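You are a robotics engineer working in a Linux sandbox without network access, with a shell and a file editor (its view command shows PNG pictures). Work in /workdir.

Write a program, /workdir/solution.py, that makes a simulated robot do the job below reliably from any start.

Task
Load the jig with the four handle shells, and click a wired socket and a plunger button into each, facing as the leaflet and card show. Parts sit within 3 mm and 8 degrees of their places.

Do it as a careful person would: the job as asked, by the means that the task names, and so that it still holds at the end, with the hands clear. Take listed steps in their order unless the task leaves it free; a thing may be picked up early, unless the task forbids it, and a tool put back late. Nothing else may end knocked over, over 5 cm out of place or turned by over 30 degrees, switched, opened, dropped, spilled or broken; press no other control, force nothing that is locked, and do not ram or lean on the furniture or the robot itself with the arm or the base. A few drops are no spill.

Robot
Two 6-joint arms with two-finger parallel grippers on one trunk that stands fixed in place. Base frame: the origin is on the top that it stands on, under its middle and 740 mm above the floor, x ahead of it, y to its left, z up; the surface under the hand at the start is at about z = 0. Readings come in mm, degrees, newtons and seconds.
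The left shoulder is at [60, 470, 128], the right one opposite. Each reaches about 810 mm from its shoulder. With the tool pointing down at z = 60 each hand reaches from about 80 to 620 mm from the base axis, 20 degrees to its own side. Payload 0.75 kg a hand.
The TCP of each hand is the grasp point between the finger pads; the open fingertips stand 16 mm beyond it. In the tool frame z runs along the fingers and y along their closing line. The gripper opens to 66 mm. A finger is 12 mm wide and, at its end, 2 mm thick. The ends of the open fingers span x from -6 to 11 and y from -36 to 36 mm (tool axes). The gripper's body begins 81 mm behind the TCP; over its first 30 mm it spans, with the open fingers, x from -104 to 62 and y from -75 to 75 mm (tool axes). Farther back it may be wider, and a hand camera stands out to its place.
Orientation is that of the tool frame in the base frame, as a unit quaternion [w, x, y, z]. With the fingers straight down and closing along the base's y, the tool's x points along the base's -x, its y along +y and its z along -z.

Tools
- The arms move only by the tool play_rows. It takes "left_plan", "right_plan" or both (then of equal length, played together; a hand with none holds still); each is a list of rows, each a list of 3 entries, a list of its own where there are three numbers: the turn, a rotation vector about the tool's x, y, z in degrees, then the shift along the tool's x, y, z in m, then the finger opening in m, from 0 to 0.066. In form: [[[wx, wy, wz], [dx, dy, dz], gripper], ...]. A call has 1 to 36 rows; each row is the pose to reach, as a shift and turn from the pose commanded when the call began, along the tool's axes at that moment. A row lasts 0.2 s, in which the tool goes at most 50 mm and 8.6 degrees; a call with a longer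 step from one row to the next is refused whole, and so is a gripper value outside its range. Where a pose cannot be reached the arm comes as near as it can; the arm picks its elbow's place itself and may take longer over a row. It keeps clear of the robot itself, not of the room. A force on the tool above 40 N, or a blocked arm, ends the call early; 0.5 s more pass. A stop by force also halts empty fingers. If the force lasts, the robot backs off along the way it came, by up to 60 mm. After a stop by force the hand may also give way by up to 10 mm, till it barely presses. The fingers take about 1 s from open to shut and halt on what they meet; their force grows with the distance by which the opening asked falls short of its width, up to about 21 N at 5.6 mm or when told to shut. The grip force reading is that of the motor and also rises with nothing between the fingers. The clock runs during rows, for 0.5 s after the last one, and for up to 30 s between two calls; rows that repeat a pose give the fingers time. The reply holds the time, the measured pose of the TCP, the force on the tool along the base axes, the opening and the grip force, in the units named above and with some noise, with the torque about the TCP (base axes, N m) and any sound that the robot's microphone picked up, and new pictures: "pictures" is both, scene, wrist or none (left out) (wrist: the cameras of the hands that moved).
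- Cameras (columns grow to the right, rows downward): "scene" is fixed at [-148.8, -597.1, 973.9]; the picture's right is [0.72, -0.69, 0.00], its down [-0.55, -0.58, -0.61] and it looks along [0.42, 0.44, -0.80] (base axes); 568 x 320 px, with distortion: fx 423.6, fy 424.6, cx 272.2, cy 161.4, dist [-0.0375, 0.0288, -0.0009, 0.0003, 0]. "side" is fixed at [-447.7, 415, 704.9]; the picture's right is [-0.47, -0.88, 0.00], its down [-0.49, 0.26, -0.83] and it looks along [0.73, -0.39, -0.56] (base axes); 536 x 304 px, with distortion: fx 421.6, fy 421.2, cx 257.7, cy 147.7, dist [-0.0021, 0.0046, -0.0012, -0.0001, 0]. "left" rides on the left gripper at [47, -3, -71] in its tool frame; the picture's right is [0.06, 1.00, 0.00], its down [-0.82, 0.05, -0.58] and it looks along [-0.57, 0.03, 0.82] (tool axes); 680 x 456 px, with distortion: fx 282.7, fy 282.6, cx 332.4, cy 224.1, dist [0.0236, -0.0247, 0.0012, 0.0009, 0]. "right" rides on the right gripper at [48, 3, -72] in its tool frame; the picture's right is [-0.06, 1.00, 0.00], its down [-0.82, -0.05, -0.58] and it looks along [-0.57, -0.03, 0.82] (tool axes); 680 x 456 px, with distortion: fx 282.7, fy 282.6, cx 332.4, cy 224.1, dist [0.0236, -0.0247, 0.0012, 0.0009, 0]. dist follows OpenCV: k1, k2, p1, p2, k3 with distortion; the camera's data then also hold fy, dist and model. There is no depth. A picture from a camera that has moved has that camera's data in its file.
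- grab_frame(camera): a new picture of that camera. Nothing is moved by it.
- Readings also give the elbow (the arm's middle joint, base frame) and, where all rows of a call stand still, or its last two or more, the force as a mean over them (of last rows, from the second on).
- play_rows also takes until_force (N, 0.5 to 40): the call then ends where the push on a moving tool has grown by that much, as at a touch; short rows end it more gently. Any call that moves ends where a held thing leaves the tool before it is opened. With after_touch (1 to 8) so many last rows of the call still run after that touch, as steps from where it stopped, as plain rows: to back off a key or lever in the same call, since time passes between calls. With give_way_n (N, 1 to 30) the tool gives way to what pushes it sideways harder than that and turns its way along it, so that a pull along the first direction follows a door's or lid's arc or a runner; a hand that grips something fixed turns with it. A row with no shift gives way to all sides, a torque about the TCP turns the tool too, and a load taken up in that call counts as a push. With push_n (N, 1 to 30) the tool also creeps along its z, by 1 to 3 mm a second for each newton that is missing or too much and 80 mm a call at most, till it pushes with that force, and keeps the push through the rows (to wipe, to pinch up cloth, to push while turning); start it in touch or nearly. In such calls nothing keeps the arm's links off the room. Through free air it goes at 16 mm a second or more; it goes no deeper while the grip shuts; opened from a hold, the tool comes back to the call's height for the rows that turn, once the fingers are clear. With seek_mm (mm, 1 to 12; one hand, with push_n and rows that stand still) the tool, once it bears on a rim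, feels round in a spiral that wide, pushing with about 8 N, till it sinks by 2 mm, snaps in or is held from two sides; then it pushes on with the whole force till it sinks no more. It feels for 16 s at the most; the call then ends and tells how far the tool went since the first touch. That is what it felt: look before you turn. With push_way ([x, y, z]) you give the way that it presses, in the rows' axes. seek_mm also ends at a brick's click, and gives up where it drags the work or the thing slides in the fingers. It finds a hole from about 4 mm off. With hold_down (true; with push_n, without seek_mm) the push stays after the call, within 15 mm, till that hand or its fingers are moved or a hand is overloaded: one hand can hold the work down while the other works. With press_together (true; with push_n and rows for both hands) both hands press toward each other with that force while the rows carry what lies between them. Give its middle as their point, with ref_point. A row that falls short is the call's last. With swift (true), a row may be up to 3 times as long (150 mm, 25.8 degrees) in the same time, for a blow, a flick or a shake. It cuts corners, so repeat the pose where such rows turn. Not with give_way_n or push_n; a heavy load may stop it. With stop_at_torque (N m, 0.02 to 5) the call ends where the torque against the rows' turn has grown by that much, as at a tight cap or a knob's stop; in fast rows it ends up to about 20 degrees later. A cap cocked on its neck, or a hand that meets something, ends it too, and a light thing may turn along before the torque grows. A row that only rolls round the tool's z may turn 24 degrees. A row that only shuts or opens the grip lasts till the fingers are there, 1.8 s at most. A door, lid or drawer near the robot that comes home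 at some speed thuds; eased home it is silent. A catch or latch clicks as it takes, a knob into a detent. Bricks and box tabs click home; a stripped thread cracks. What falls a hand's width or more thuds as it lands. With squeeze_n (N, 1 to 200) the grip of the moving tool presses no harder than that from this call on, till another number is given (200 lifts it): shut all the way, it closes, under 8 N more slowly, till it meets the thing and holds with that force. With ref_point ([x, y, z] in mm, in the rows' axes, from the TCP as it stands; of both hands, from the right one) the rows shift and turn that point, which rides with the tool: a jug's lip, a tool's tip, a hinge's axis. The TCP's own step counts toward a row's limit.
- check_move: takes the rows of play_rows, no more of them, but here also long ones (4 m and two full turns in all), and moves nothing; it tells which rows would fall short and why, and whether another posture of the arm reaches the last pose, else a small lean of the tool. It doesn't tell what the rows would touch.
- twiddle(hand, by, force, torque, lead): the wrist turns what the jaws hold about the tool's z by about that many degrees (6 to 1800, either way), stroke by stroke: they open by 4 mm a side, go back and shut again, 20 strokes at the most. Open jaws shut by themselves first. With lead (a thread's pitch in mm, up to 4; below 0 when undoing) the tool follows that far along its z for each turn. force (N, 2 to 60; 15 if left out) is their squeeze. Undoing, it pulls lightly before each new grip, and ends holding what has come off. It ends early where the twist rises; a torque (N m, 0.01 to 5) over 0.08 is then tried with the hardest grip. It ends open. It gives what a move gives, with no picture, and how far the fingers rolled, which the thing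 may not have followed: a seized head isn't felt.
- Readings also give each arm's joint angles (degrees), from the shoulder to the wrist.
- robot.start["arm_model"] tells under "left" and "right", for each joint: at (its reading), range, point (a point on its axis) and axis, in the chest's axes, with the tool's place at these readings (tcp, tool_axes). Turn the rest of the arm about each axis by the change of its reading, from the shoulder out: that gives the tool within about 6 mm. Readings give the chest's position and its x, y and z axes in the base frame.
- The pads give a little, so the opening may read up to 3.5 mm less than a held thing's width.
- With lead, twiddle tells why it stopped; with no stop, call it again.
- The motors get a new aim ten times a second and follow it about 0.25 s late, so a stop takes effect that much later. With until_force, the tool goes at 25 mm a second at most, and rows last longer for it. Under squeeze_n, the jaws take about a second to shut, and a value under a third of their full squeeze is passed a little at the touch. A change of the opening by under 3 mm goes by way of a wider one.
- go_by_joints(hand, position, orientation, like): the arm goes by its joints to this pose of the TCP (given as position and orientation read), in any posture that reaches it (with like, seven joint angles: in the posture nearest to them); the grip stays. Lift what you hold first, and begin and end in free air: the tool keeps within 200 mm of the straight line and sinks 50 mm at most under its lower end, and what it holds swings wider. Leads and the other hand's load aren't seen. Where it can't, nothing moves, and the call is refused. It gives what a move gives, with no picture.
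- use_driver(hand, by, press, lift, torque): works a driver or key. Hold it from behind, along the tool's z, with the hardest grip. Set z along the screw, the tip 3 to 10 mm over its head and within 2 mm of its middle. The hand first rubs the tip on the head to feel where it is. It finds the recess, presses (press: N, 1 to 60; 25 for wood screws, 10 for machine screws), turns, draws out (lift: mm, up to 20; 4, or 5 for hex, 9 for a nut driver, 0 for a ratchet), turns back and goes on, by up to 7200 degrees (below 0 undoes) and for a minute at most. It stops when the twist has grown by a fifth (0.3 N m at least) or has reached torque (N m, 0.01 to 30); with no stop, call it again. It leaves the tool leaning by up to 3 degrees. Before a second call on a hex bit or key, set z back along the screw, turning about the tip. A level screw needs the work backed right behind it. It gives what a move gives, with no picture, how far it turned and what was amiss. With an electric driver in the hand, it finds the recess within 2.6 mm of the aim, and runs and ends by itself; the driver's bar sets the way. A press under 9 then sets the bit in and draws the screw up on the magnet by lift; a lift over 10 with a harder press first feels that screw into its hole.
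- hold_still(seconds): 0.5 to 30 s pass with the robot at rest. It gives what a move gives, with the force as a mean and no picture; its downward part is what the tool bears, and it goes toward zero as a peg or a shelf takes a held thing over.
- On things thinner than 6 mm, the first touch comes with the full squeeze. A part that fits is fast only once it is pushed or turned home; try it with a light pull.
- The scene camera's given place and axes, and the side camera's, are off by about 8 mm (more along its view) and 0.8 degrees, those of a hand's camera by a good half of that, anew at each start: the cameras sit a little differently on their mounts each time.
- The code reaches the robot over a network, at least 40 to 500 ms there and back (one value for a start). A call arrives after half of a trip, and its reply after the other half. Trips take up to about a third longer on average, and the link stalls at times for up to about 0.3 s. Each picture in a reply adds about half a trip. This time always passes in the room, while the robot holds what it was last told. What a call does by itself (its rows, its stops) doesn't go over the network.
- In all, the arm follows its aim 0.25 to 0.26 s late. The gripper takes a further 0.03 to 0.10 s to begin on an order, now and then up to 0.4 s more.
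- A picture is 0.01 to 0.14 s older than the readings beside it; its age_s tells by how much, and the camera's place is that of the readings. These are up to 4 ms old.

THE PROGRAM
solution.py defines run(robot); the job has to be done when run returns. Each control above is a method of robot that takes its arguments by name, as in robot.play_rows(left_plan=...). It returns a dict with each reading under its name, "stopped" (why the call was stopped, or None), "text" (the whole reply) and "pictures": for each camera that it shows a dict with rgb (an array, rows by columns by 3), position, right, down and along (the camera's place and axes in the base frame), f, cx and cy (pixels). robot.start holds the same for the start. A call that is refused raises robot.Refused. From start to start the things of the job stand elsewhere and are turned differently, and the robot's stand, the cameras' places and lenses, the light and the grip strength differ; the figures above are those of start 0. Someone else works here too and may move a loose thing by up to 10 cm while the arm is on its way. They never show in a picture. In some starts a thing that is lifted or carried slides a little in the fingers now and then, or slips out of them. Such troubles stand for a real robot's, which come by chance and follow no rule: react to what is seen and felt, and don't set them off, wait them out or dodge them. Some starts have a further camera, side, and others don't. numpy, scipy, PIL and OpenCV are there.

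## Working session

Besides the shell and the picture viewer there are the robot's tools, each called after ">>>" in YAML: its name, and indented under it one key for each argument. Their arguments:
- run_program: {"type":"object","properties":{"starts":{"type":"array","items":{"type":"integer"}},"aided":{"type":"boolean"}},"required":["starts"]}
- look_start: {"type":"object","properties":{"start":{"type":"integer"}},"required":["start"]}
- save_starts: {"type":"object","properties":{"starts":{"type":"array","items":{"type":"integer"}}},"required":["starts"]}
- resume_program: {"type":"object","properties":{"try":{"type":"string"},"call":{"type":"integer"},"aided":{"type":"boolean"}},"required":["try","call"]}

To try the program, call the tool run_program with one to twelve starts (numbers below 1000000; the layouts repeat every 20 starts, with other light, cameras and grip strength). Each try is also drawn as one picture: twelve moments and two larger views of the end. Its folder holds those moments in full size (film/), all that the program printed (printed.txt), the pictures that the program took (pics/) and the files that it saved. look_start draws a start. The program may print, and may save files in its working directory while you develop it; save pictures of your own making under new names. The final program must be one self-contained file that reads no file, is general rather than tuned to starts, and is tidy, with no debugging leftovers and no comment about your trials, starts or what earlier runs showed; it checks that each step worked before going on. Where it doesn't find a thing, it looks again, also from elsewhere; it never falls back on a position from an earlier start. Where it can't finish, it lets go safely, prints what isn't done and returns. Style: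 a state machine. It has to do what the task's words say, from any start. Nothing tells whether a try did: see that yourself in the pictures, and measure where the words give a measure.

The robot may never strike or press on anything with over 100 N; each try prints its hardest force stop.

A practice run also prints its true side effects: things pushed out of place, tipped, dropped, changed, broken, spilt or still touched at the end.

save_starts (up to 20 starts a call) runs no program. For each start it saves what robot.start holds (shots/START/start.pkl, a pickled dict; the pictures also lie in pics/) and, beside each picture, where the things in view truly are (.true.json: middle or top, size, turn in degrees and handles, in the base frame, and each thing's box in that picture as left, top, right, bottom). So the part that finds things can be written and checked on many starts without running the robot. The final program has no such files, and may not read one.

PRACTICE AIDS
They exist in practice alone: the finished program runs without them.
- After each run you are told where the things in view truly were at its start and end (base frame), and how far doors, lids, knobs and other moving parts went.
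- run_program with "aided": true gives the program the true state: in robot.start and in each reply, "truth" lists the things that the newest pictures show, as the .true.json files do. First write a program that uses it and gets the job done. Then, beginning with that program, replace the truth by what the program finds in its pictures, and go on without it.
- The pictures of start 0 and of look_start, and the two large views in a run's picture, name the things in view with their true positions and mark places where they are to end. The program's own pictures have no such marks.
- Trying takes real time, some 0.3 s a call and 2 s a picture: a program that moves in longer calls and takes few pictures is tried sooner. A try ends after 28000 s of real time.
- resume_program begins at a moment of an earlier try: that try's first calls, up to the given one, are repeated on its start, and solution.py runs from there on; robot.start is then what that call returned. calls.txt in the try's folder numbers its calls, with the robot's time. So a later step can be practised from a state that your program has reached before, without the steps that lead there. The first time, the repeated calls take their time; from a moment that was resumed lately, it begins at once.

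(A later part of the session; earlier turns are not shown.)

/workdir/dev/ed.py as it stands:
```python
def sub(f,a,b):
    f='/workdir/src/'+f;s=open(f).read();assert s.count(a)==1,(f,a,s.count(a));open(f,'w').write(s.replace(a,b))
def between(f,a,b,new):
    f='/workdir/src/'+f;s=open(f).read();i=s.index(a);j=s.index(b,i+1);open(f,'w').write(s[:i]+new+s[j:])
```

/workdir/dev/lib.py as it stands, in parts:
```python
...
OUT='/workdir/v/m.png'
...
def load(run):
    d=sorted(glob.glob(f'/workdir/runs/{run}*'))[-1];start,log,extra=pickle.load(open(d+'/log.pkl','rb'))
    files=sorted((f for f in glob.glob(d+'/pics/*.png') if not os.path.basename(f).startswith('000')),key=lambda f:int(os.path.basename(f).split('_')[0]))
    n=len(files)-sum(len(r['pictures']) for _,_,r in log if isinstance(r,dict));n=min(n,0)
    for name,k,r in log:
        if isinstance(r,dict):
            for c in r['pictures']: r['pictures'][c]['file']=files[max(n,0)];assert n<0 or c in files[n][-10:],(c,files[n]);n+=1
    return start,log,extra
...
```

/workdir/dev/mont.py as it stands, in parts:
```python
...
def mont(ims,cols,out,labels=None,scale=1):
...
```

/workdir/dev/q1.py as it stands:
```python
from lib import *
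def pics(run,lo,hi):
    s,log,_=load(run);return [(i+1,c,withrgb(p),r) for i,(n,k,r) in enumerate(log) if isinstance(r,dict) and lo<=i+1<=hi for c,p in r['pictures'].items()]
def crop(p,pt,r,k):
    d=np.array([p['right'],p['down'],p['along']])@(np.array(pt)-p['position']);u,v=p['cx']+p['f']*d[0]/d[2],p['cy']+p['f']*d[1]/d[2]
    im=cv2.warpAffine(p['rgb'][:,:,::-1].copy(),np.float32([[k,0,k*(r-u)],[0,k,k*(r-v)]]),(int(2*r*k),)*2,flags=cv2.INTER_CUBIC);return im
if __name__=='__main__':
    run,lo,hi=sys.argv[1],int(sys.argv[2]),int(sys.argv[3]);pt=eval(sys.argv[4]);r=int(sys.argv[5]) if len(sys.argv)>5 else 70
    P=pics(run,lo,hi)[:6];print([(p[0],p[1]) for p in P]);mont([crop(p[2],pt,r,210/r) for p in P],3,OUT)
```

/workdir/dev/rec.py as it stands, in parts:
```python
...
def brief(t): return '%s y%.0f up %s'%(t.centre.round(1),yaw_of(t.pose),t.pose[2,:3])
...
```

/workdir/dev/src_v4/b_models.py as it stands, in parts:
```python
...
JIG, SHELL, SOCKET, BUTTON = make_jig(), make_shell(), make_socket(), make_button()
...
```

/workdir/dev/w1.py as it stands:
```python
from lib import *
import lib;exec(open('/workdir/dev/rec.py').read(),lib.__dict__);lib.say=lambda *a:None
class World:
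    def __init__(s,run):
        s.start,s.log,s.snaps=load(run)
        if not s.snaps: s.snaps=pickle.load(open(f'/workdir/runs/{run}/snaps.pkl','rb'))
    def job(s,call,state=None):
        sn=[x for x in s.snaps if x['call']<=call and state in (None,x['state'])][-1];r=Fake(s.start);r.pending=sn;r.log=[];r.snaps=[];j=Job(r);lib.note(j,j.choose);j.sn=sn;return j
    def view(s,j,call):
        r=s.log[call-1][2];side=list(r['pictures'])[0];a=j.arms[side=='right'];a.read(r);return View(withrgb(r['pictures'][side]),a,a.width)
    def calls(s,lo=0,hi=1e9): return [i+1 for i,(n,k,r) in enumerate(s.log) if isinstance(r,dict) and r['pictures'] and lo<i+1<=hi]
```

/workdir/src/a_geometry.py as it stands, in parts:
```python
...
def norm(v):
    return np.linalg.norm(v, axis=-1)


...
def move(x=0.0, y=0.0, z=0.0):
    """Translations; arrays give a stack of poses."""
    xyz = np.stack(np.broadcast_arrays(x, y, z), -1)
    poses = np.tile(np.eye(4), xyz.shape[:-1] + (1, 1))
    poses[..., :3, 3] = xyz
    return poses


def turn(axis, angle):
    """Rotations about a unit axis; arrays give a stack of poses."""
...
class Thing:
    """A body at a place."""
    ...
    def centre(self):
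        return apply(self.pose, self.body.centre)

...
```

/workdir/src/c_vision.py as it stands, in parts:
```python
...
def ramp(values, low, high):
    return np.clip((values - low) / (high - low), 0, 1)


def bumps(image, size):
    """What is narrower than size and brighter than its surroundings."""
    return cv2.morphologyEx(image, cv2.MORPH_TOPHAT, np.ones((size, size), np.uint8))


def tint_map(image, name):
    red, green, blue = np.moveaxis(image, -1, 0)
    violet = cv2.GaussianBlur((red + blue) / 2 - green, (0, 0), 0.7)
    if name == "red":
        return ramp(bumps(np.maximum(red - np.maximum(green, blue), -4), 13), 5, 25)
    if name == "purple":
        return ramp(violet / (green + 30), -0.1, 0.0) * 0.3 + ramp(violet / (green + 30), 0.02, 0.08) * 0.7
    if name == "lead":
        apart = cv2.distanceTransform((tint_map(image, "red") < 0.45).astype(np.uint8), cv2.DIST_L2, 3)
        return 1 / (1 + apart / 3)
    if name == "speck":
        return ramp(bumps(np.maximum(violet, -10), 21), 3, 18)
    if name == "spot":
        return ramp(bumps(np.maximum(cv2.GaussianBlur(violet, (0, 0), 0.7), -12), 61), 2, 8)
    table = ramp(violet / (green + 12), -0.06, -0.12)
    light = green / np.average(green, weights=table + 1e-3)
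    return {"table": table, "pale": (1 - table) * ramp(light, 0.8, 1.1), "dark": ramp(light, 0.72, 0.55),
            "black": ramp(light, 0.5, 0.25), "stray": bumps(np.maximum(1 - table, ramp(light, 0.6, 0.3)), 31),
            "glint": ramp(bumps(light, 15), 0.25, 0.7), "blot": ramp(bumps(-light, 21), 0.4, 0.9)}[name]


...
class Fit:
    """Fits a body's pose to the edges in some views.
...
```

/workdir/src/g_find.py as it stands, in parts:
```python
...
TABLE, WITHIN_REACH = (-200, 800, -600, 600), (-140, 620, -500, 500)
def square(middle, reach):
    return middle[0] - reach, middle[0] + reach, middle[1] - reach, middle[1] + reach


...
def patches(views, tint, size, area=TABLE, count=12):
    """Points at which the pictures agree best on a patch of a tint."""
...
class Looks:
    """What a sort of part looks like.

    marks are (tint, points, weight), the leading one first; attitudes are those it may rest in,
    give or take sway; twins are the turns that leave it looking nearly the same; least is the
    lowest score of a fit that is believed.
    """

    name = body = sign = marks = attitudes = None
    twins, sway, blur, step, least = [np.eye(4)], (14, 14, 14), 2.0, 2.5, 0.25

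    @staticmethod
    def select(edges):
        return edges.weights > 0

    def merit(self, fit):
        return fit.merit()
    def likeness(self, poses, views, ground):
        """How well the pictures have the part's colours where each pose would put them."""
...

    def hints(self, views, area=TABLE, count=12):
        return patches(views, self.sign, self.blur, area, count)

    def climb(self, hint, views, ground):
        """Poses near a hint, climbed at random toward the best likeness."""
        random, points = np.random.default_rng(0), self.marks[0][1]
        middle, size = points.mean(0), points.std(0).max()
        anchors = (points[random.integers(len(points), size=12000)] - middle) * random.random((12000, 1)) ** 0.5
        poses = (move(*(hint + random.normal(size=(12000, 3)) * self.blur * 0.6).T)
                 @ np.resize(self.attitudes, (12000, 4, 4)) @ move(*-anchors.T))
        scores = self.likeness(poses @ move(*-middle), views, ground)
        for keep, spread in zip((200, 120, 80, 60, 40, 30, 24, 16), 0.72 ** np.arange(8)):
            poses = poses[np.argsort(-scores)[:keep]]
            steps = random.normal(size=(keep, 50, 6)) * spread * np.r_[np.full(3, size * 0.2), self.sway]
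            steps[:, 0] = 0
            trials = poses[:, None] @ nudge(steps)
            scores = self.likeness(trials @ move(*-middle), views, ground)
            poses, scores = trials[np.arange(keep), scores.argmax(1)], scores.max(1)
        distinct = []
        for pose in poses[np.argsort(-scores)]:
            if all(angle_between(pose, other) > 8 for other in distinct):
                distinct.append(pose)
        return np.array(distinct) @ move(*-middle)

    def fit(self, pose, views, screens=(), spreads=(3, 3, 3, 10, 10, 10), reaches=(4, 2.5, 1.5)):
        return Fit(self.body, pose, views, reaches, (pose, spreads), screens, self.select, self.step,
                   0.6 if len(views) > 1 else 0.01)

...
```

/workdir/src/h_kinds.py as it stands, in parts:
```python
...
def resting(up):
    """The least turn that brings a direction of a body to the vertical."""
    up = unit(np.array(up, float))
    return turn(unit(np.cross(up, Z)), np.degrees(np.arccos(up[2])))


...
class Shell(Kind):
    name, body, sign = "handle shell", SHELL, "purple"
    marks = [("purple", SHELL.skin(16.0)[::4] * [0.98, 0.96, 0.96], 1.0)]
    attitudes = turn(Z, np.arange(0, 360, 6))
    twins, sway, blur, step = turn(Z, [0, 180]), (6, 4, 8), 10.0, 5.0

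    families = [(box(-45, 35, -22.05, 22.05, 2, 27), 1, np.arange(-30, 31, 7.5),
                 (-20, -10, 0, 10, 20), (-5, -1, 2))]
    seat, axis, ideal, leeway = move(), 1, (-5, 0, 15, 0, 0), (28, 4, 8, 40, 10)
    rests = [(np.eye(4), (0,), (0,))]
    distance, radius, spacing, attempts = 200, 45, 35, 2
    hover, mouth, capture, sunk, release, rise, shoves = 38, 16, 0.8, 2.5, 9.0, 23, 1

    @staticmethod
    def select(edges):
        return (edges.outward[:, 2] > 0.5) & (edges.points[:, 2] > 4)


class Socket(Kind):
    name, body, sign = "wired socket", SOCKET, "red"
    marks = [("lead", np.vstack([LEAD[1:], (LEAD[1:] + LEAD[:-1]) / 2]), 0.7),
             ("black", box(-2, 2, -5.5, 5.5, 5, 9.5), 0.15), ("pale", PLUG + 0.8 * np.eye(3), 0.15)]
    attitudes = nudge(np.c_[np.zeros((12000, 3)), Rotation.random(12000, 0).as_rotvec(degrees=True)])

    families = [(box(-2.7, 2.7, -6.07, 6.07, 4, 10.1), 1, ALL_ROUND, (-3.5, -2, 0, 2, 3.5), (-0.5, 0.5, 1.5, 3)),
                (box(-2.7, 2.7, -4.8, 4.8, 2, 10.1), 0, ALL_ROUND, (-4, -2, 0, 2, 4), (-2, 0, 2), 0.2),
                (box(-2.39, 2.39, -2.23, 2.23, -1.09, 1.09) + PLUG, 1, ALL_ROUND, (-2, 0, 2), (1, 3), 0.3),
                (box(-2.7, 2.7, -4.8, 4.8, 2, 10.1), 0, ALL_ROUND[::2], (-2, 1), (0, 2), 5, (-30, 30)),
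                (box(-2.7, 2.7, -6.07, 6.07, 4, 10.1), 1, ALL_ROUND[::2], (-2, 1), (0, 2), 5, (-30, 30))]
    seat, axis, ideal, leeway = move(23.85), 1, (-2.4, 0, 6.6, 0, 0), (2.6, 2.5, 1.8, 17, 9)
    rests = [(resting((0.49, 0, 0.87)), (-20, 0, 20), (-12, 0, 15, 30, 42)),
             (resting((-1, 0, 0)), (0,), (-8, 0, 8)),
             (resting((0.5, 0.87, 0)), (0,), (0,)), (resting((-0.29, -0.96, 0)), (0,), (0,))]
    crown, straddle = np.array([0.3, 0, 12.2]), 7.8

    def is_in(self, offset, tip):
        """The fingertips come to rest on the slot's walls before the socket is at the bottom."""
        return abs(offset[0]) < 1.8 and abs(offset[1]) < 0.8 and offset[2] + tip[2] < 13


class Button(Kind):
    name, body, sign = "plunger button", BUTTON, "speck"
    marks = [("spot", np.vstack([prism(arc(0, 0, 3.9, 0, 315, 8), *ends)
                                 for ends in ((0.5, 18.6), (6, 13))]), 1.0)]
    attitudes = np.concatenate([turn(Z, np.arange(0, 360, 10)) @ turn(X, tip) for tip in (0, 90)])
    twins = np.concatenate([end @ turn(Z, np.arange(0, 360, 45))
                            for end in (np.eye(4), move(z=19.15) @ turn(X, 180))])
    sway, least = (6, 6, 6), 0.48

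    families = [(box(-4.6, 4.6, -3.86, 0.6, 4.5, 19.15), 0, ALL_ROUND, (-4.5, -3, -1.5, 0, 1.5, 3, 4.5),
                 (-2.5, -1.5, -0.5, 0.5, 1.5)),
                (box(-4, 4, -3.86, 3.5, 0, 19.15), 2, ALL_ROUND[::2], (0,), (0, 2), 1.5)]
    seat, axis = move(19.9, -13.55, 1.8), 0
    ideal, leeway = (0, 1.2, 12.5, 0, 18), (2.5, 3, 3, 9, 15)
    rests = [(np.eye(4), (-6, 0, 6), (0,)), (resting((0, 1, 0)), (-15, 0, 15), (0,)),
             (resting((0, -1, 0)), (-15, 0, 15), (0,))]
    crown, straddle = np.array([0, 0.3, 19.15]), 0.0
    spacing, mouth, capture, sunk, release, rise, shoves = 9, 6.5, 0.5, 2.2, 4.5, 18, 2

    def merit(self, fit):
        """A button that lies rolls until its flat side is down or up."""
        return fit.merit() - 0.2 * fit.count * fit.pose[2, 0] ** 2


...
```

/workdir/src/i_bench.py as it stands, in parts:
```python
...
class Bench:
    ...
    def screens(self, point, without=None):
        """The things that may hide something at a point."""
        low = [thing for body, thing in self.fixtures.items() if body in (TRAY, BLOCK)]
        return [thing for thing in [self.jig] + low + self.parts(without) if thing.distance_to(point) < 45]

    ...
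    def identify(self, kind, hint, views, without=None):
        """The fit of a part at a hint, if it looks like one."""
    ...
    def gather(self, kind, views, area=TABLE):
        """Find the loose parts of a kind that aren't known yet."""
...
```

>>> run_program:
  starts: [112,114,115,116,104,118,119,113]

```text
start 112: the program ran to its end; ended at 1269 s after 891 calls; force stops 0; side effects: none; picture: runs/034_start112/film.png
truly, at the start (base frame, mm): handle shell middle [197.0, 98.0, 18.0], turned -153.0 degrees; handle shell middle [553.0, 289.0, 14.0], turned -105.0 degrees; handle shell middle [431.0, -27.0, 18.0], turned -29.0 degrees; handle shell middle [382.0, 265.0, 24.0], turned -101.0 degrees; wired socket middle [198.0, -276.0, 2.0], turned 4.0 degrees; plunger button middle [468.0, -398.0, 10.0], turned 108.0 degrees; wired socket middle [172.0, -216.0, 2.0], turned -55.0 degrees; plunger button middle [201.0, -405.0, 10.0], turned 129.0 degrees; wired socket middle [427.0, -212.0, 2.0], turned -117.0 degrees; plunger button middle [256.0, -55.0, 20.0], turned -11.0 degrees; wired socket middle [429.0, -135.0, 2.0], turned 158.0 degrees; plunger button middle [324.0, -414.0, 10.0], turned -142.0 degrees; narrow foam tray middle [335.0, 274.0, 8.0], turned -85.0 degrees; long parts block middle [332.0, -304.0, 14.0], turned -93.0 degrees; leaflet middle [637.0, -26.0, 133.0], turned -83.0 degrees
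truly, at the end (base frame, mm): handle shell middle [316.0, -81.0, 24.0], turned 0.0 degrees; handle shell middle [318.0, 64.0, 24.0], turned 0.0 degrees; handle shell middle [317.0, -153.0, 24.0], turned 0.0 degrees; handle shell middle [316.0, -9.0, 24.0], turned 0.0 degrees; wired socket middle [326.0, -149.0, 20.0], turned 0.0 degrees; plunger button middle [336.0, -22.0, 21.0], turned 1.0 degrees; wired socket middle [326.0, -77.0, 20.0], turned 1.0 degrees; wired socket middle [326.0, -4.0, 20.0], turned 1.0 degrees; plunger button middle [336.0, -167.0, 21.0], turned -1.0 degrees; long parts block middle [332.0, -304.0, 14.0], turned -93.0 degrees; narrow foam tray middle [335.0, 274.0, 8.0], turned -85.0 degrees; detail card middle [655.0, -378.0, 133.0], turned -94.0 degrees
insert: the plunger button has slid too far in the fingers
All four shells are loaded and fitted.

start 114: the program ran to its end; ended at 1482 s after 872 calls; force stops 0; side effects: none; picture: runs/034_start114/film.png
truly, at the start (base frame, mm): handle shell middle [154.0, 99.0, 19.0], turned -147.0 degrees; handle shell middle [309.0, 253.0, 24.0], turned -140.0 degrees; handle shell middle [398.0, 129.0, 14.0], turned 46.0 degrees; handle shell middle [404.0, 262.0, 24.0], turned -87.0 degrees; wired socket middle [115.0, -148.0, 2.0], turned 16.0 degrees; plunger button middle [288.0, -290.0, 10.0], turned 111.0 degrees; wired socket middle [273.0, -165.0, 12.0], turned 41.0 degrees; plunger button middle [403.0, -135.0, 10.0], turned 35.0 degrees; wired socket middle [421.0, -243.0, 2.0], turned 116.0 degrees; plunger button middle [415.0, -195.0, 10.0], turned -100.0 degrees; wired socket middle [245.0, -396.0, 2.0], turned 100.0 degrees; plunger button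 middle [173.0, -371.0, 10.0], turned -58.0 degrees; narrow foam tray middle [303.0, 250.0, 8.0], turned -83.0 degrees; long parts block middle [194.0, -268.0, 14.0], turned -87.0 degrees; detail card middle [452.0, -433.0, 133.0], turned -120.0 degrees; leaflet middle [592.0, 30.0, 133.0], turned -85.0 degrees
truly, at the end (base frame, mm): handle shell middle [266.0, -153.0, 24.0], turned 0.0 degrees; handle shell middle [266.0, -8.0, 24.0], turned 0.0 degrees; handle shell middle [268.0, -81.0, 24.0], turned 0.0 degrees; handle shell middle [267.0, 63.0, 24.0], turned 0.0 degrees; wired socket middle [276.0, 68.0, 20.0], turned 1.0 degrees; plunger button middle [287.0, -95.0, 21.0], turned 0.0 degrees; wired socket middle [277.0, -76.0, 20.0], turned 0.0 degrees; plunger button middle [287.0, 50.0, 21.0], turned 1.0 degrees; wired socket middle [275.0, -4.0, 20.0], turned 1.0 degrees; wired socket middle [276.0, -149.0, 20.0], turned 0.0 degrees; plunger button middle [286.0, -167.0, 21.0], turned 1.0 degrees; detail card middle [452.0, -433.0, 133.0], turned -120.0 degrees; narrow foam tray middle [303.0, 250.0, 8.0], turned -83.0 degrees; long parts block middle [194.0, -268.0, 14.0], turned -88.0 degrees
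release: the right arm didn't get to a pose: stopped in row 3 (right hand): the held thing left the tool; the commanded pose is now the measured one
All four shells are loaded and fitted.

start 115: the program ran to its end; ended at 2420 s after 1473 calls; force stops 0; side effects: none; picture: runs/034_start115/film.png
truly, at the start (base frame, mm): handle shell middle [136.0, 297.0, 24.0], turned -81.0 degrees; handle shell middle [418.0, 167.0, 19.0], turned -178.0 degrees; handle shell middle [271.0, 309.0, 24.0], turned -83.0 degrees; handle shell middle [339.0, 319.0, 24.0], turned -89.0 degrees; wired socket middle [346.0, 61.0, 15.0], turned 13.0 degrees; plunger button middle [239.0, -322.0, 10.0], turned 91.0 degrees; wired socket middle [197.0, 24.0, 2.0], turned 172.0 degrees; plunger button middle [404.0, 8.0, 10.0], turned -75.0 degrees; wired socket middle [286.0, 60.0, 12.0], turned 70.0 degrees; plunger button middle [341.0, -375.0, 10.0], turned 45.0 degrees; wired socket middle [347.0, -328.0, 2.0], turned -100.0 degrees; plunger button middle [223.0, -45.0, 10.0], turned -161.0 degrees; narrow foam tray middle [237.0, 309.0, 8.0], turned -85.0 degrees; long parts block middle [332.0, -254.0, 14.0], turned -93.0 degrees; leaflet middle [646.0, 77.0, 133.0], turned -84.0 degrees
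truly, at the end (base frame, mm): handle shell middle [317.0, -31.0, 24.0], turned 0.0 degrees; handle shell middle [316.0, -103.0, 24.0], turned 0.0 degrees; handle shell middle [316.0, 113.0, 24.0], turned 0.0 degrees; handle shell middle [318.0, 40.0, 24.0], turned 0.0 degrees; plunger button middle [337.0, -45.0, 21.0], turned 0.0 degrees; wired socket middle [327.0, 44.0, 20.0], turned 2.0 degrees; plunger button middle [336.0, 99.0, 21.0], turned 1.0 degrees; wired socket middle [326.0, 118.0, 20.0], turned -1.0 degrees; plunger button middle [336.0, -116.0, 21.0], turned 0.0 degrees; wired socket middle [325.0, -98.0, 20.0], turned 1.0 degrees; plunger button middle [338.0, 27.0, 21.0], turned 0.0 degrees; long parts block middle [332.0, -254.0, 14.0], turned -93.0 degrees; narrow foam tray middle [237.0, 309.0, 8.0], turned -85.0 degrees; detail card middle [617.0, -382.0, 133.0], turned -79.0 degrees
pick: the fingers don't get around the plunger button
release: the right arm didn't get to a pose: it fell short
All four shells are loaded and fitted.

start 116: the program ran to its end; ended at 1430 s after 869 calls; force stops 0; side effects: none; picture: runs/034_start116/film.png
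truly, at the start (base frame, mm): handle shell middle [175.0, 5.0, 14.0], turned 98.0 degrees; handle shell middle [200.0, 161.0, 18.0], turned -46.0 degrees; handle shell middle [345.0, 307.0, 24.0], turned -101.0 degrees; handle shell middle [447.0, 133.0, 14.0], turned -58.0 degrees; wired socket middle [460.0, -60.0, 2.0], turned -177.0 degrees; plunger button middle [407.0, -5.0, 10.0], turned -23.0 degrees; wired socket middle [211.0, -104.0, 2.0], turned -36.0 degrees; plunger button middle [203.0, -252.0, 10.0], turned 27.0 degrees; wired socket middle [311.0, -32.0, 12.0], turned 16.0 degrees; plunger button middle [490.0, -254.0, 10.0], turned -167.0 degrees; wired socket middle [362.0, -191.0, 8.0], turned 106.0 degrees; plunger button middle [341.0, -342.0, 10.0], turned 32.0 degrees; long parts block middle [384.0, -226.0, 14.0], turned -79.0 degrees; narrow foam tray middle [312.0, 318.0, 8.0], turned -103.0 degrees; leaflet middle [618.0, 74.0, 133.0], turned -91.0 degrees; detail card middle [509.0, -455.0, 133.0], turned -98.0 degrees
truly, at the end (base frame, mm): handle shell middle [317.0, -103.0, 24.0], turned 0.0 degrees; handle shell middle [317.0, 40.0, 24.0], turned 0.0 degrees; handle shell middle [316.0, 113.0, 24.0], turned 0.0 degrees; handle shell middle [316.0, -32.0, 24.0], turned 0.0 degrees; wired socket middle [326.0, 119.0, 20.0], turned -2.0 degrees; plunger button middle [336.0, 100.0, 21.0], turned 2.0 degrees; wired socket middle [326.0, -27.0, 20.0], turned 0.0 degrees; plunger button middle [336.0, -45.0, 21.0], turned 0.0 degrees; wired socket middle [326.0, 45.0, 20.0], turned 1.0 degrees; plunger button middle [336.0, 27.0, 21.0], turned 0.0 degrees; wired socket middle [326.0, -98.0, 20.0], turned 0.0 degrees; plunger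 button middle [337.0, -116.0, 21.0], turned 1.0 degrees; detail card middle [509.0, -455.0, 133.0], turned -98.0 degrees; narrow foam tray middle [312.0, 318.0, 8.0], turned -103.0 degrees; long parts block middle [384.0, -227.0, 14.0], turned -79.0 degrees
All four shells are loaded and fitted.

start 104: the program ran to its end; ended at 1954 s after 1114 calls; force stops 0; side effects: none; picture: runs/034_start104/film.png
truly, at the start (base frame, mm): handle shell middle [74.0, 86.0, 14.0], turned 176.0 degrees; handle shell middle [147.0, 259.0, 24.0], turned -118.0 degrees; handle shell middle [258.0, 239.0, 24.0], turned -93.0 degrees; handle shell middle [326.0, 238.0, 24.0], turned -99.0 degrees; wired socket middle [412.0, -260.0, 17.0], turned 50.0 degrees; plunger button middle [264.0, -153.0, 20.0], turned -132.0 degrees; wired socket middle [125.0, -35.0, 2.0], turned 27.0 degrees; plunger button middle [438.0, -39.0, 10.0], turned -18.0 degrees; wired socket middle [168.0, -268.0, 2.0], turned -70.0 degrees; plunger button middle [239.0, -13.0, 20.0], turned 7.0 degrees; wired socket middle [329.0, -138.0, 20.0], turned 169.0 degrees; plunger button middle [286.0, -65.0, 20.0], turned -42.0 degrees; leaflet middle [590.0, -48.0, 133.0], turned -91.0 degrees; narrow foam tray middle [224.0, 244.0, 8.0], turned -95.0 degrees; long parts block middle [337.0, -323.0, 14.0], turned -87.0 degrees; detail card middle [578.0, -410.0, 133.0], turned -99.0 degrees
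truly, at the end (base frame, mm): handle shell middle [267.0, -153.0, 24.0], turned 0.0 degrees; handle shell middle [268.0, -8.0, 24.0], turned 0.0 degrees; handle shell middle [267.0, -81.0, 24.0], turned 0.0 degrees; handle shell middle [266.0, 63.0, 24.0], turned 0.0 degrees; wired socket middle [276.0, -77.0, 20.0], turned 3.0 degrees; plunger button middle [287.0, -167.0, 21.0], turned -1.0 degrees; wired socket middle [276.0, 68.0, 20.0], turned -1.0 degrees; plunger button middle [287.0, -22.0, 21.0], turned -1.0 degrees; wired socket middle [276.0, -148.0, 20.0], turned -2.0 degrees; plunger button middle [286.0, 49.0, 21.0], turned -1.0 degrees; wired socket middle [277.0, -4.0, 20.0], turned 1.0 degrees; plunger button middle [287.0, -95.0, 21.0], turned -1.0 degrees; long parts block middle [337.0, -323.0, 14.0], turned -87.0 degrees; detail card middle [578.0, -410.0, 133.0], turned -99.0 degrees; narrow foam tray middle [224.0, 245.0, 8.0], turned -95.0 degrees
All four shells are loaded and fitted.

start 118: the program ran to its end; ended at 2804 s after 1515 calls; force stops 0; side effects: none; picture: runs/034_start118/film.png
truly, at the start (base frame, mm): handle shell middle [397.0, 152.0, 22.0], turned 140.0 degrees; handle shell middle [103.0, 262.0, 14.0], turned -116.0 degrees; handle shell middle [389.0, 282.0, 24.0], turned -88.0 degrees; handle shell middle [576.0, 315.0, 14.0], turned -58.0 degrees; wired socket middle [227.0, -161.0, 6.0], turned 159.0 degrees; plunger button middle [441.0, -130.0, 10.0], turned -3.0 degrees; wired socket middle [193.0, 11.0, 2.0], turned 169.0 degrees; plunger button middle [469.0, -345.0, 10.0], turned -92.0 degrees; wired socket middle [455.0, 23.0, 2.0], turned -177.0 degrees; plunger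 button middle [169.0, -116.0, 10.0], turned 63.0 degrees; wired socket middle [294.0, 43.0, 12.0], turned 111.0 degrees; plunger button middle [286.0, -93.0, 15.0], turned -107.0 degrees; narrow foam tray middle [355.0, 285.0, 8.0], turned -90.0 degrees; long parts block middle [332.0, -254.0, 14.0], turned -93.0 degrees; leaflet middle [639.0, 8.0, 133.0], turned -90.0 degrees; detail card middle [590.0, -376.0, 133.0], turned -92.0 degrees
truly, at the end (base frame, mm): handle shell middle [317.0, -103.0, 24.0], turned 0.0 degrees; handle shell middle [316.0, -31.0, 24.0], turned 0.0 degrees; handle shell middle [318.0, 41.0, 24.0], turned 0.0 degrees; handle shell middle [316.0, 113.0, 24.0], turned 0.0 degrees; wired socket middle [227.0, -161.0, 6.0], turned 159.0 degrees; plunger button middle [441.0, -130.0, 10.0], turned -3.0 degrees; wired socket middle [326.0, -98.0, 20.0], turned 1.0 degrees; plunger button middle [469.0, -345.0, 10.0], turned -92.0 degrees; wired socket middle [325.0, -27.0, 20.0], turned 2.0 degrees; plunger button middle [169.0, -116.0, 10.0], turned 63.0 degrees; wired socket middle [327.0, 45.0, 20.0], turned 0.0 degrees; plunger button middle [157.0, -30.0, 4.0], turned -24.0 degrees; narrow foam tray middle [355.0, 285.0, 8.0], turned -90.0 degrees; detail card middle [590.0, -376.0, 133.0], turned -92.0 degrees; long parts block middle [332.0, -254.0, 14.0], turned -93.0 degrees
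insert: the handle shell doesn't go into its place

start 119: the program ran to its end; ended at 2054 s after 1136 calls; force stops 0; side effects: none; picture: runs/034_start119/film.png
truly, at the start (base frame, mm): handle shell middle [266.0, 81.0, 19.0], turned -48.0 degrees; handle shell middle [216.0, 233.0, 24.0], turned -114.0 degrees; handle shell middle [-104.0, 75.0, 14.0], turned -113.0 degrees; handle shell middle [410.0, 245.0, 14.0], turned 67.0 degrees; wired socket middle [308.0, -218.0, 2.0], turned 42.0 degrees; plunger button middle [254.0, -83.0, 4.0], turned -73.0 degrees; wired socket middle [280.0, -106.0, 2.0], turned 14.0 degrees; plunger button middle [187.0, -87.0, 20.0], turned -139.0 degrees; wired socket middle [214.0, -458.0, 2.0], turned 113.0 degrees; plunger button middle [312.0, -15.0, 10.0], turned 16.0 degrees; wired socket middle [335.0, -341.0, 2.0], turned 130.0 degrees; leaflet middle [477.0, -49.0, 133.0], turned -89.0 degrees; narrow foam tray middle [207.0, 230.0, 8.0], turned -88.0 degrees; long parts block middle [182.0, -304.0, 14.0], turned -93.0 degrees; detail card middle [494.0, -411.0, 133.0], turned -92.0 degrees
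truly, at the end (base frame, mm): handle shell middle [167.0, -153.0, 24.0], turned 0.0 degrees; handle shell middle [166.0, -81.0, 24.0], turned 0.0 degrees; handle shell middle [167.0, 63.0, 24.0], turned 0.0 degrees; handle shell middle [166.0, -8.0, 24.0], turned 0.0 degrees; wired socket middle [176.0, -4.0, 20.0], turned -1.0 degrees; plunger button middle [187.0, 50.0, 21.0], turned 0.0 degrees; wired socket middle [177.0, 68.0, 20.0], turned -1.0 degrees; wired socket middle [177.0, -148.0, 20.0], turned 0.0 degrees; plunger button middle [186.0, -22.0, 21.0], turned 0.0 degrees; wired socket middle [176.0, -77.0, 20.0], turned 0.0 degrees; detail card middle [494.0, -411.0, 133.0], turned -92.0 degrees; long parts block middle [182.0, -304.0, 14.0], turned -93.0 degrees; narrow foam tray middle [207.0, 230.0, 8.0], turned -88.0 degrees
pick: the plunger button is not gripped as it should be
pick: the plunger button is not where it was
the shell doesn't sit in nest 1
All four shells are loaded and fitted.

start 113: the program ran to its end; ended at 2391 s after 1464 calls; force stops 0; side effects: none; picture: runs/034_start113/film.png
truly, at the start (base frame, mm): handle shell middle [28.0, 189.0, 14.0], turned 105.0 degrees; handle shell middle [223.0, 282.0, 24.0], turned -91.0 degrees; handle shell middle [291.0, 278.0, 24.0], turned -86.0 degrees; handle shell middle [350.0, 89.0, 14.0], turned 70.0 degrees; plunger button middle [368.0, -261.0, 10.0], turned -134.0 degrees; wired socket middle [332.0, -103.0, 2.0], turned -75.0 degrees; plunger button middle [354.0, -221.0, 10.0], turned 97.0 degrees; wired socket middle [191.0, -353.0, 2.0], turned 58.0 degrees; plunger button middle [314.0, -330.0, 4.0], turned -44.0 degrees; wired socket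 middle [123.0, -262.0, 2.0], turned -159.0 degrees; plunger button middle [352.0, -38.0, 10.0], turned 121.0 degrees; leaflet middle [529.0, 31.0, 133.0], turned -85.0 degrees; long parts block middle [238.0, -243.0, 14.0], turned -101.0 degrees; detail card middle [533.0, -390.0, 133.0], turned -86.0 degrees; narrow foam tray middle [257.0, 280.0, 8.0], turned -88.0 degrees
truly, at the end (base frame, mm): handle shell middle [218.0, -103.0, 24.0], turned 0.0 degrees; handle shell middle [217.0, 41.0, 24.0], turned 0.0 degrees; handle shell middle [218.0, -31.0, 24.0], turned 0.0 degrees; handle shell middle [216.0, 114.0, 24.0], turned 0.0 degrees; wired socket middle [227.0, 45.0, 20.0], turned 1.0 degrees; wired socket middle [226.0, 118.0, 20.0], turned 1.0 degrees; wired socket middle [227.0, -99.0, 20.0], turned 0.0 degrees; plunger button middle [238.0, -117.0, 21.0], turned 0.0 degrees; wired socket middle [227.0, -27.0, 20.0], turned 0.0 degrees; plunger button middle [236.0, 100.0, 21.0], turned 2.0 degrees; detail card middle [533.0, -390.0, 133.0], turned -86.0 degrees; narrow foam tray middle [257.0, 280.0, 8.0], turned -88.0 degrees; long parts block middle [238.0, -243.0, 14.0], turned -101.0 degrees
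pick: the handle shell is not where it was
insert: the handle shell doesn't go into its place
All four shells are loaded and fitted.
```

```bash
cd /workdir; for r in 112 114 115 116 104 118 119 113; do echo "== $r surveys $(grep -c '== survey' runs/034_start$r/dev.txt) probes $(grep -c '== probe' runs/034_start$r/dev.txt) picks $(grep -c '== pick' runs/034_start$r/dev.txt) $(tail -1 runs/034_start$r/dev.txt)"; done; grep '== survey\|== probe\|part wired\|strays\|TROUBLE' runs/034_start118/dev.txt | cut -c1-170 | head -60
```

```text
== 112 surveys 1 probes 0 picks 16 [891] rss 557 cpu 74.657338839
== 114 surveys 1 probes 1 picks 15 [872] rss 544 cpu 74.969906026
== 115 surveys 6 probes 0 picks 18 [1473] rss 557 cpu 285.721707179
== 116 surveys 1 probes 0 picks 16 [869] rss 554 cpu 66.918345969
== 104 surveys 3 probes 1 picks 18 [1114] rss 554 cpu 155.494321996
== 118 surveys 7 probes 20 picks 13 [1515] rss 551 cpu 291.201020701
== 119 surveys 3 probes 0 picks 19 [1136] rss 532 cpu 141.46700665
== 113 surveys 7 probes 0 picks 19 [1464] rss 544 cpu 273.911941609
[0] == survey None None None
[86]   strays [[-70.0, -331.0, 9.0], [384.0, 226.0, 39.0], [168.0, 506.0, 39.0], [209.0, -158.0, 9.0], [373.0, -158.0, 9.0]]
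[86]   part wired socket [290.5  38.   11.6] y110 up [0.49 0.01 0.87]
[86]   part wired socket [189.2   6.7   1.8] y168 up [0.49 0.01 0.87]
[86]   part wired socket [451.9  17.1   1.8] y-177 up [ 0.47 -0.    0.88]
[86] == probe None None None
[99] == probe None None None
[115] == probe None None None
[126] == probe None None None
[140] == probe None None None
[151] == survey None None None
[217]   strays [[-30.0, -381.0, 39.0], [-25.0, 396.0, 27.0]]
[217]   part wired socket [290.7  38.2  12.3] y111 up [ 0.47 -0.01  0.88]
[217]   part wired socket [188.2   6.8   0.7] y167 up [0.48 0.07 0.87]
[217]   part wired socket [451.7  17.7   1.8] y-177 up [0.48 0.   0.88]
[217] == probe None None None
[235] == probe None None None
[448] TROUBLE the handle shell doesn't go into its place 
[460] == survey None 0 None
[529]   strays [[98.0, 368.0, 3.0], [390.0, 357.0, 3.0], [242.0, -158.0, 3.0], [378.0, 157.0, 3.0]]
[529]   part wired socket [188.7   7.5   1.3] y167 up [0.49 0.02 0.87]
[529]   part wired socket [185.9  79.2   1.8] y168 up [0.49 0.02 0.87]
[529]   part wired socket [451.4  17.6   2.4] y-177 up [0.48 0.02 0.88]
[529] == probe None 0 None
[551] == probe None 0 None
[564] == probe None 0 None
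[579] == probe None 0 None
[1102] == survey None 2 None
[1174]   strays [[476.0, 358.0, 15.0]]
[1174] == probe None 2 None
[1186] == survey None 2 None
[1253]   strays [[229.0, 357.0, 3.0], [18.0, 346.0, 39.0]]
[1253] == probe None 2 None
[1264] == probe None 2 None
[1276] == survey None 2 None
[1350]   strays [[281.0, -213.0, 9.0], [126.0, -16.0, 33.0]]
[1350] == probe None 2 None
[1364] == probe None 2 None
[1380] == survey None 2 None
[1452]   strays [[-28.0, 350.0, 39.0], [260.0, -249.0, 3.0], [397.0, 327.0, 39.0], [159.0, 427.0, 3.0]]
[1452] == probe None 2 None
[1463] == probe None 2 None
[1479] == probe None 2 None
[1494] == probe None 2 None
```

```bash
cd /workdir/dev; cat > r6.py <<'E'
from w1 import *
from q1 import crop
w=World('034_start118');out=[]
for lo,hi in ((126,140),(564,579)):
    j=w.job(lo);b=j.bench;k=j.kinds[1];C=w.calls(lo,hi);V=[w.view(j,c) for c in C];place=np.array([209,-158,9]) if lo<200 else np.array([242,-158,3])
    H=k.hints(V,square(place,60),4);print(C,np.round(H).tolist())
    for h in H[:2]:
        f=k.identify(h,V,b.ground,b.screens(h));print('  ',lib.brief(Thing(SOCKET,f.pose)),round(f.score,2),round(f.count),round(f.likeness,2))
    w2=World('032_start98');j2=w2.job(85)
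    P=move(221.9,-164.4,5.4)@turn(Z,0)@resting((-0.27,-0.96,0.06))
    best=max((k.fit(move(222,-164,5.4)@turn(Z,y)@resting((-0.27,-0.96,0.06)),V,(),reaches=(9,6,4,2.5,1.5)) for y in range(0,360,10)),key=Fit.merit)
    print('  true',lib.brief(Thing(SOCKET,best.pose)),best.score,best.count,k.likeness(best.pose,V,b.ground))
    for c,v in zip(C,V):
        p={**w.log[c-1][2]['pictures'][v.arm.side],'rgb':v.rgb};out.append(crop(p,(238,-158,6),60,3))
mont(out,3,OUT)
E
python r6.py
```

```text
[131, 135, 140] [[212.0, -167.0, 7.0], [210.0, -185.0, 39.0], [227.0, -180.0, 7.0], [226.0, -190.0, 27.0]]
   [ 222.2 -165.4    5.8] y157 up [-0.3  -0.95 -0.03] 0.52 450 -0.11
   [ 207.4 -175.3   18.9] y25 up [-0.62  0.76  0.21] 0.09 417 -0.35
  true [ 232.  -147.6    6.6] y-87 up [-0.46 -0.89  0.06] 0.12978683350012912 465.403001231917 -0.5120660169061222
[570, 574, 579] [[210.0, -167.0, 7.0], [215.0, -179.0, 27.0], [230.0, -179.0, 3.0], [232.0, -186.0, 19.0]]
   [ 207.  -155.3   17.5] y-45 up [-0.61  0.78  0.16] 0.16 355 -0.21
   [ 224.  -172.5   18.2] y-177 up [ 0.43 -0.9  -0.12] 0.15 453 -0.09
  true [ 204.4 -157.8    4.2] y7 up [-0.19 -0.96 -0.19] 0.10583107461113558 448.2147235484382 -0.5992777983895248
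```

View /workdir/v/m.png

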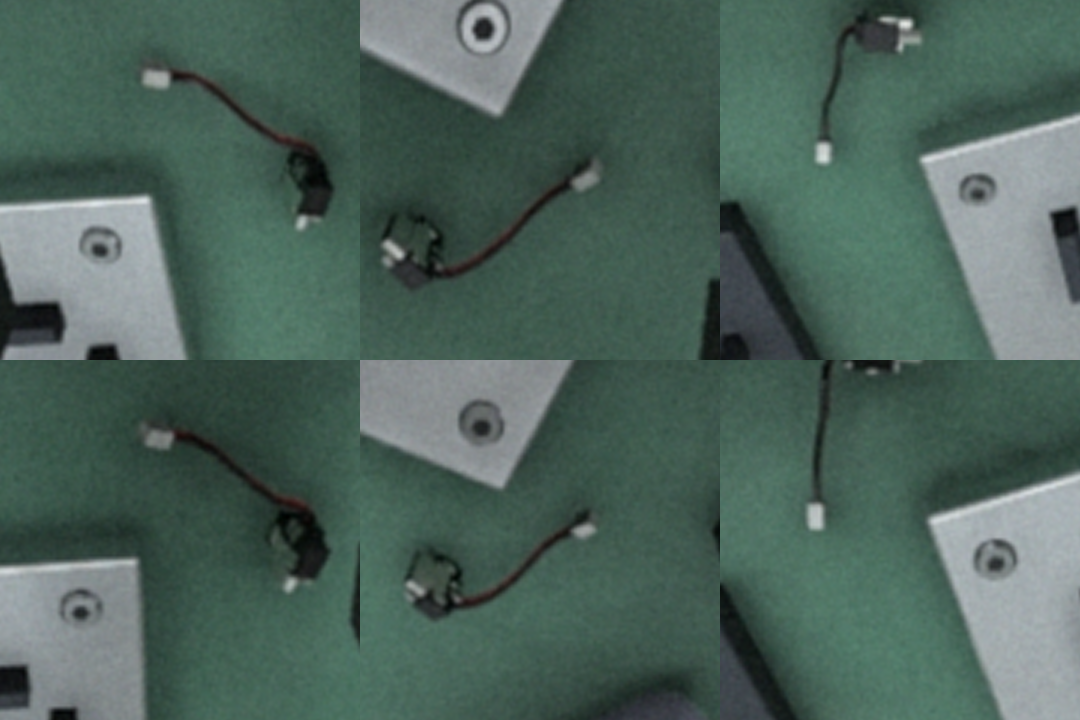

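```bash
cd /workdir/dev; cat > r7.py <<'E'
from w1 import *
import json,time
def truth(run): return json.load(open(glob.glob(f'/workdir/shots/{int(run[9:])%20}/pics/*scene*.true.json')[0]))['things']
for run in sys.argv[1:]:
    w=World(run);call=w.snaps[0]['call'];j=w.job(call);b=j.bench;views=[w.view(j,c) for c in w.calls(0,call)];T=truth(run);t0=time.time()
    b.loose=[p for p in b.loose if p.body is SHELL];s=''
    for k in j.kinds[1:]:
        b.gather(k,views);P=[p for p in b.loose if p.kind is k]
        d=[min(norm(p.centre-t['centre']) for t in T if t['name']==k.name) for p in P]
        s+=' %s %s'%(k.name[-6:],[round(x) if x<14 else p.centre.round().tolist() for x,p in zip(d,P)])
    print(run,s,round(time.time()-t0))
E
R="032_start82 032_start84 032_start86 032_start87 032_start93 032_start97 032_start98 032_start99"; S="034_start112 034_start114 034_start115 034_start116 034_start104 034_start118 034_start119 034_start113"
python r7.py $R > /tmp/a1 & python r7.py $S > /tmp/a2; wait; cat /tmp/a1 /tmp/a2
cat > e1.py <<'E'
from ed import *
between('c_vision.py','    if name == "lead":','    if name == "speck"','''    if name == "thread":
        shade = bumps(-green, 11)
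        return ramp(shade / (green + shade + 10), 0.25, 0.5)
    if name == "lead":
        apart = [cv2.distanceTransform((tint_map(image, wire) < 0.45).astype(np.uint8), cv2.DIST_L2, 3)
                 for wire in ("red", "thread")]
        return np.maximum(1 / (1 + apart[0] / 3), 0.75 / (1 + apart[1] / 3))
''')
between('g_find.py','    def hints(','    def climb','''    def hints(self, views, area=TABLE, count=12):
        """Where the part may be. Only its first sign is telling enough for the whole table."""
        signs = self.signs[:1] if area is TABLE else self.signs
        rows = itertools.zip_longest(*[patches(views, sign, self.blur, area, count) for sign in signs])
        return [hint for row in rows for hint in row if hint is not None]

''')
sub('g_find.py','name = body = sign = marks','name = body = signs = marks')
sub('h_kinds.py','name, body, sign = "handle shell", SHELL, "purple"','name, body, signs = "handle shell", SHELL, ("purple",)')
sub('h_kinds.py','name, body, sign = "wired socket", SOCKET, "red"','name, body, signs = "wired socket", SOCKET, ("red", "thread")')
sub('h_kinds.py','name, body, sign = "plunger button", BUTTON, "speck"','name, body, signs = "plunger button", BUTTON, ("speck",)')
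E
python e1.py; cd ..; ./build.sh dev; cd dev; sed -i '/w2=World/,$d;s/H\[:2\]/H[:6]/' r6.py; python r6.py; python r7.py $R > /tmp/a1 & python r7.py $S > /tmp/a2; wait; cat /tmp/a1 /tmp/a2
```

```text
032_start82  socket [2, 2, 2, 2] button [2, 2, 1, 2] 18
032_start84  socket [1, 1, 1] button [1, 2, 2, 2] 26
032_start86  socket [6, 6, 5, 6] button [6, 6, 5, 4] 28
032_start87  socket [6, 6, 6, 7] button [6, [138.0, -160.0, 10.0], 8, 5] 17
032_start93  socket [1, 2, 2, 2] button [2, 1, 2, 2] 28
032_start97  socket [3, 1, 2, 2] button [2, 1, 2, 2] 19
032_start98  socket [6, [188.0, 8.0, 1.0], 6] button [8, 7, [163.0, -120.0, 9.0], 8] 39
032_start99  socket [9, 10, 11, 11] button [9, 9, 9, 9] 14
034_start112  socket [7, 7, 9, 7] button [8, 8, 10, 6] 16
034_start114  socket [5, 5, 6, 4] button [5, 5, 5] 27
034_start115  socket [2, 2, 2, 2] button [2, [358.0, 281.0, 20.0], 2, 2] 29
034_start116  socket [4, 4, 3, 5] button [4, 5, 4, 6] 18
034_start104  socket [1, 1, 0] button [2, 1, 2, 2] 21
034_start118  socket [6, [189.0, 7.0, 2.0], 7] button [9, [164.0, -120.0, 10.0], 8, 7] 36
034_start119  socket [9, 12, 11, 12] button [10, 9, 9, 9] 18
034_start113  socket [2, 2, 2, 2] button [2, 3, 2, 3] 18
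2462 solution.py
[131, 135, 140] [[212.0, -167.0, 7.0], [266.0, -132.0, 11.0], [210.0, -185.0, 39.0], [257.0, -119.0, 11.0], [227.0, -180.0, 7.0], [262.0, -100.0, 27.0], [226.0, -190.0, 27.0], [258.0, -112.0, 3.0]]
   [ 222.1 -165.3    5.6] y158 up [-0.29 -0.96  0.01] 0.54 458 0.34
   [ 275.9 -136.1   17.6] y-22 up [-0.41 -0.64 -0.65] 0.12 124 0.26
   [ 222.9 -189.6   51.3] y165 up [-0.38  0.73 -0.57] 0.13 539 -0.17
   [ 259.9 -107.9   12.6] y117 up [ 0.15 -0.68  0.72] 0.25 139 0.21
   [ 222.  -165.3    5.5] y159 up [-0.28 -0.96  0.03] 0.54 453 0.34
   [259.8 -97.5  26.9] y-36 up [ 0.29 -0.36 -0.89] 0.22 144 0.27
[570, 574, 579] [[210.0, -167.0, 7.0], [257.0, -119.0, 11.0], [215.0, -179.0, 27.0], [208.0, -158.0, 11.0], [230.0, -179.0, 3.0], [266.0, -132.0, 11.0], [232.0, -186.0, 19.0], [282.0, -132.0, 11.0]]
   [ 222.2 -165.4    5.9] y158 up [-0.29 -0.96  0.  ] 0.56 455 0.43
   [ 263.8 -109.6   16.1] y82 up [-0.37 -0.86 -0.34] 0.11 229 0.24
   [ 224.4 -173.8   19.1] y-171 up [ 0.53 -0.83 -0.18] 0.17 436 -0.09
   [ 220.3 -164.2    6.6] y162 up [-0.38 -0.92  0.08] 0.42 459 0.39
   [ 222.2 -165.2    5.7] y160 up [-0.27 -0.96  0.05] 0.56 464 0.43
   [ 273.  -130.2   18.5] y167 up [-0.41 -0.59 -0.7 ] 0.15 314 0.26
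032_start82  socket [2, 2, 2, 2] button [2, 2, 1, 2] 17
032_start84  socket [1, 1, 5] button [1, 2, 2, 2] 25
032_start86  socket [6, 6, 5, 6] button [6, 6, 5, 4] 28
032_start87  socket [6, 6, 6, 7] button [6, [138.0, -160.0, 10.0], 8, 5] 18
032_start93  socket [1, 1, 2, 2] button [2, 1, 2, 2] 29
032_start97  socket [3, 1, 2, 2] button [2, 1, 2, 2] 19
032_start98  socket [6, [188.0, 8.0, 1.0], 6] button [8, 7, [163.0, -120.0, 9.0], 8] 34
032_start99  socket [9, 10, 11, 11] button [9, 9, 9, 9] 12
034_start112  socket [8, 7, 9, 7] button [8, 8, 10, 6] 15
034_start114  socket [5, 5, 6, 4] button [5, 5, 5] 26
034_start115  socket [2, 2, 2, 2] button [2, [358.0, 281.0, 20.0], 2, 2] 28
034_start116  socket [4, 4, 3, 5] button [4, 5, 4, 6] 17
034_start104  socket [1, 1, 1] button [2, 1, 2, 2] 24
034_start118  socket [6, [189.0, 7.0, 2.0], 7] button [9, [164.0, -120.0, 10.0], 8, 7] 33
034_start119  socket [9, 12, 11, 12] button [10, 9, 9, 9] 15
034_start113  socket [2, 2, 2, 2] button [2, 3, 2, 3] 15
```

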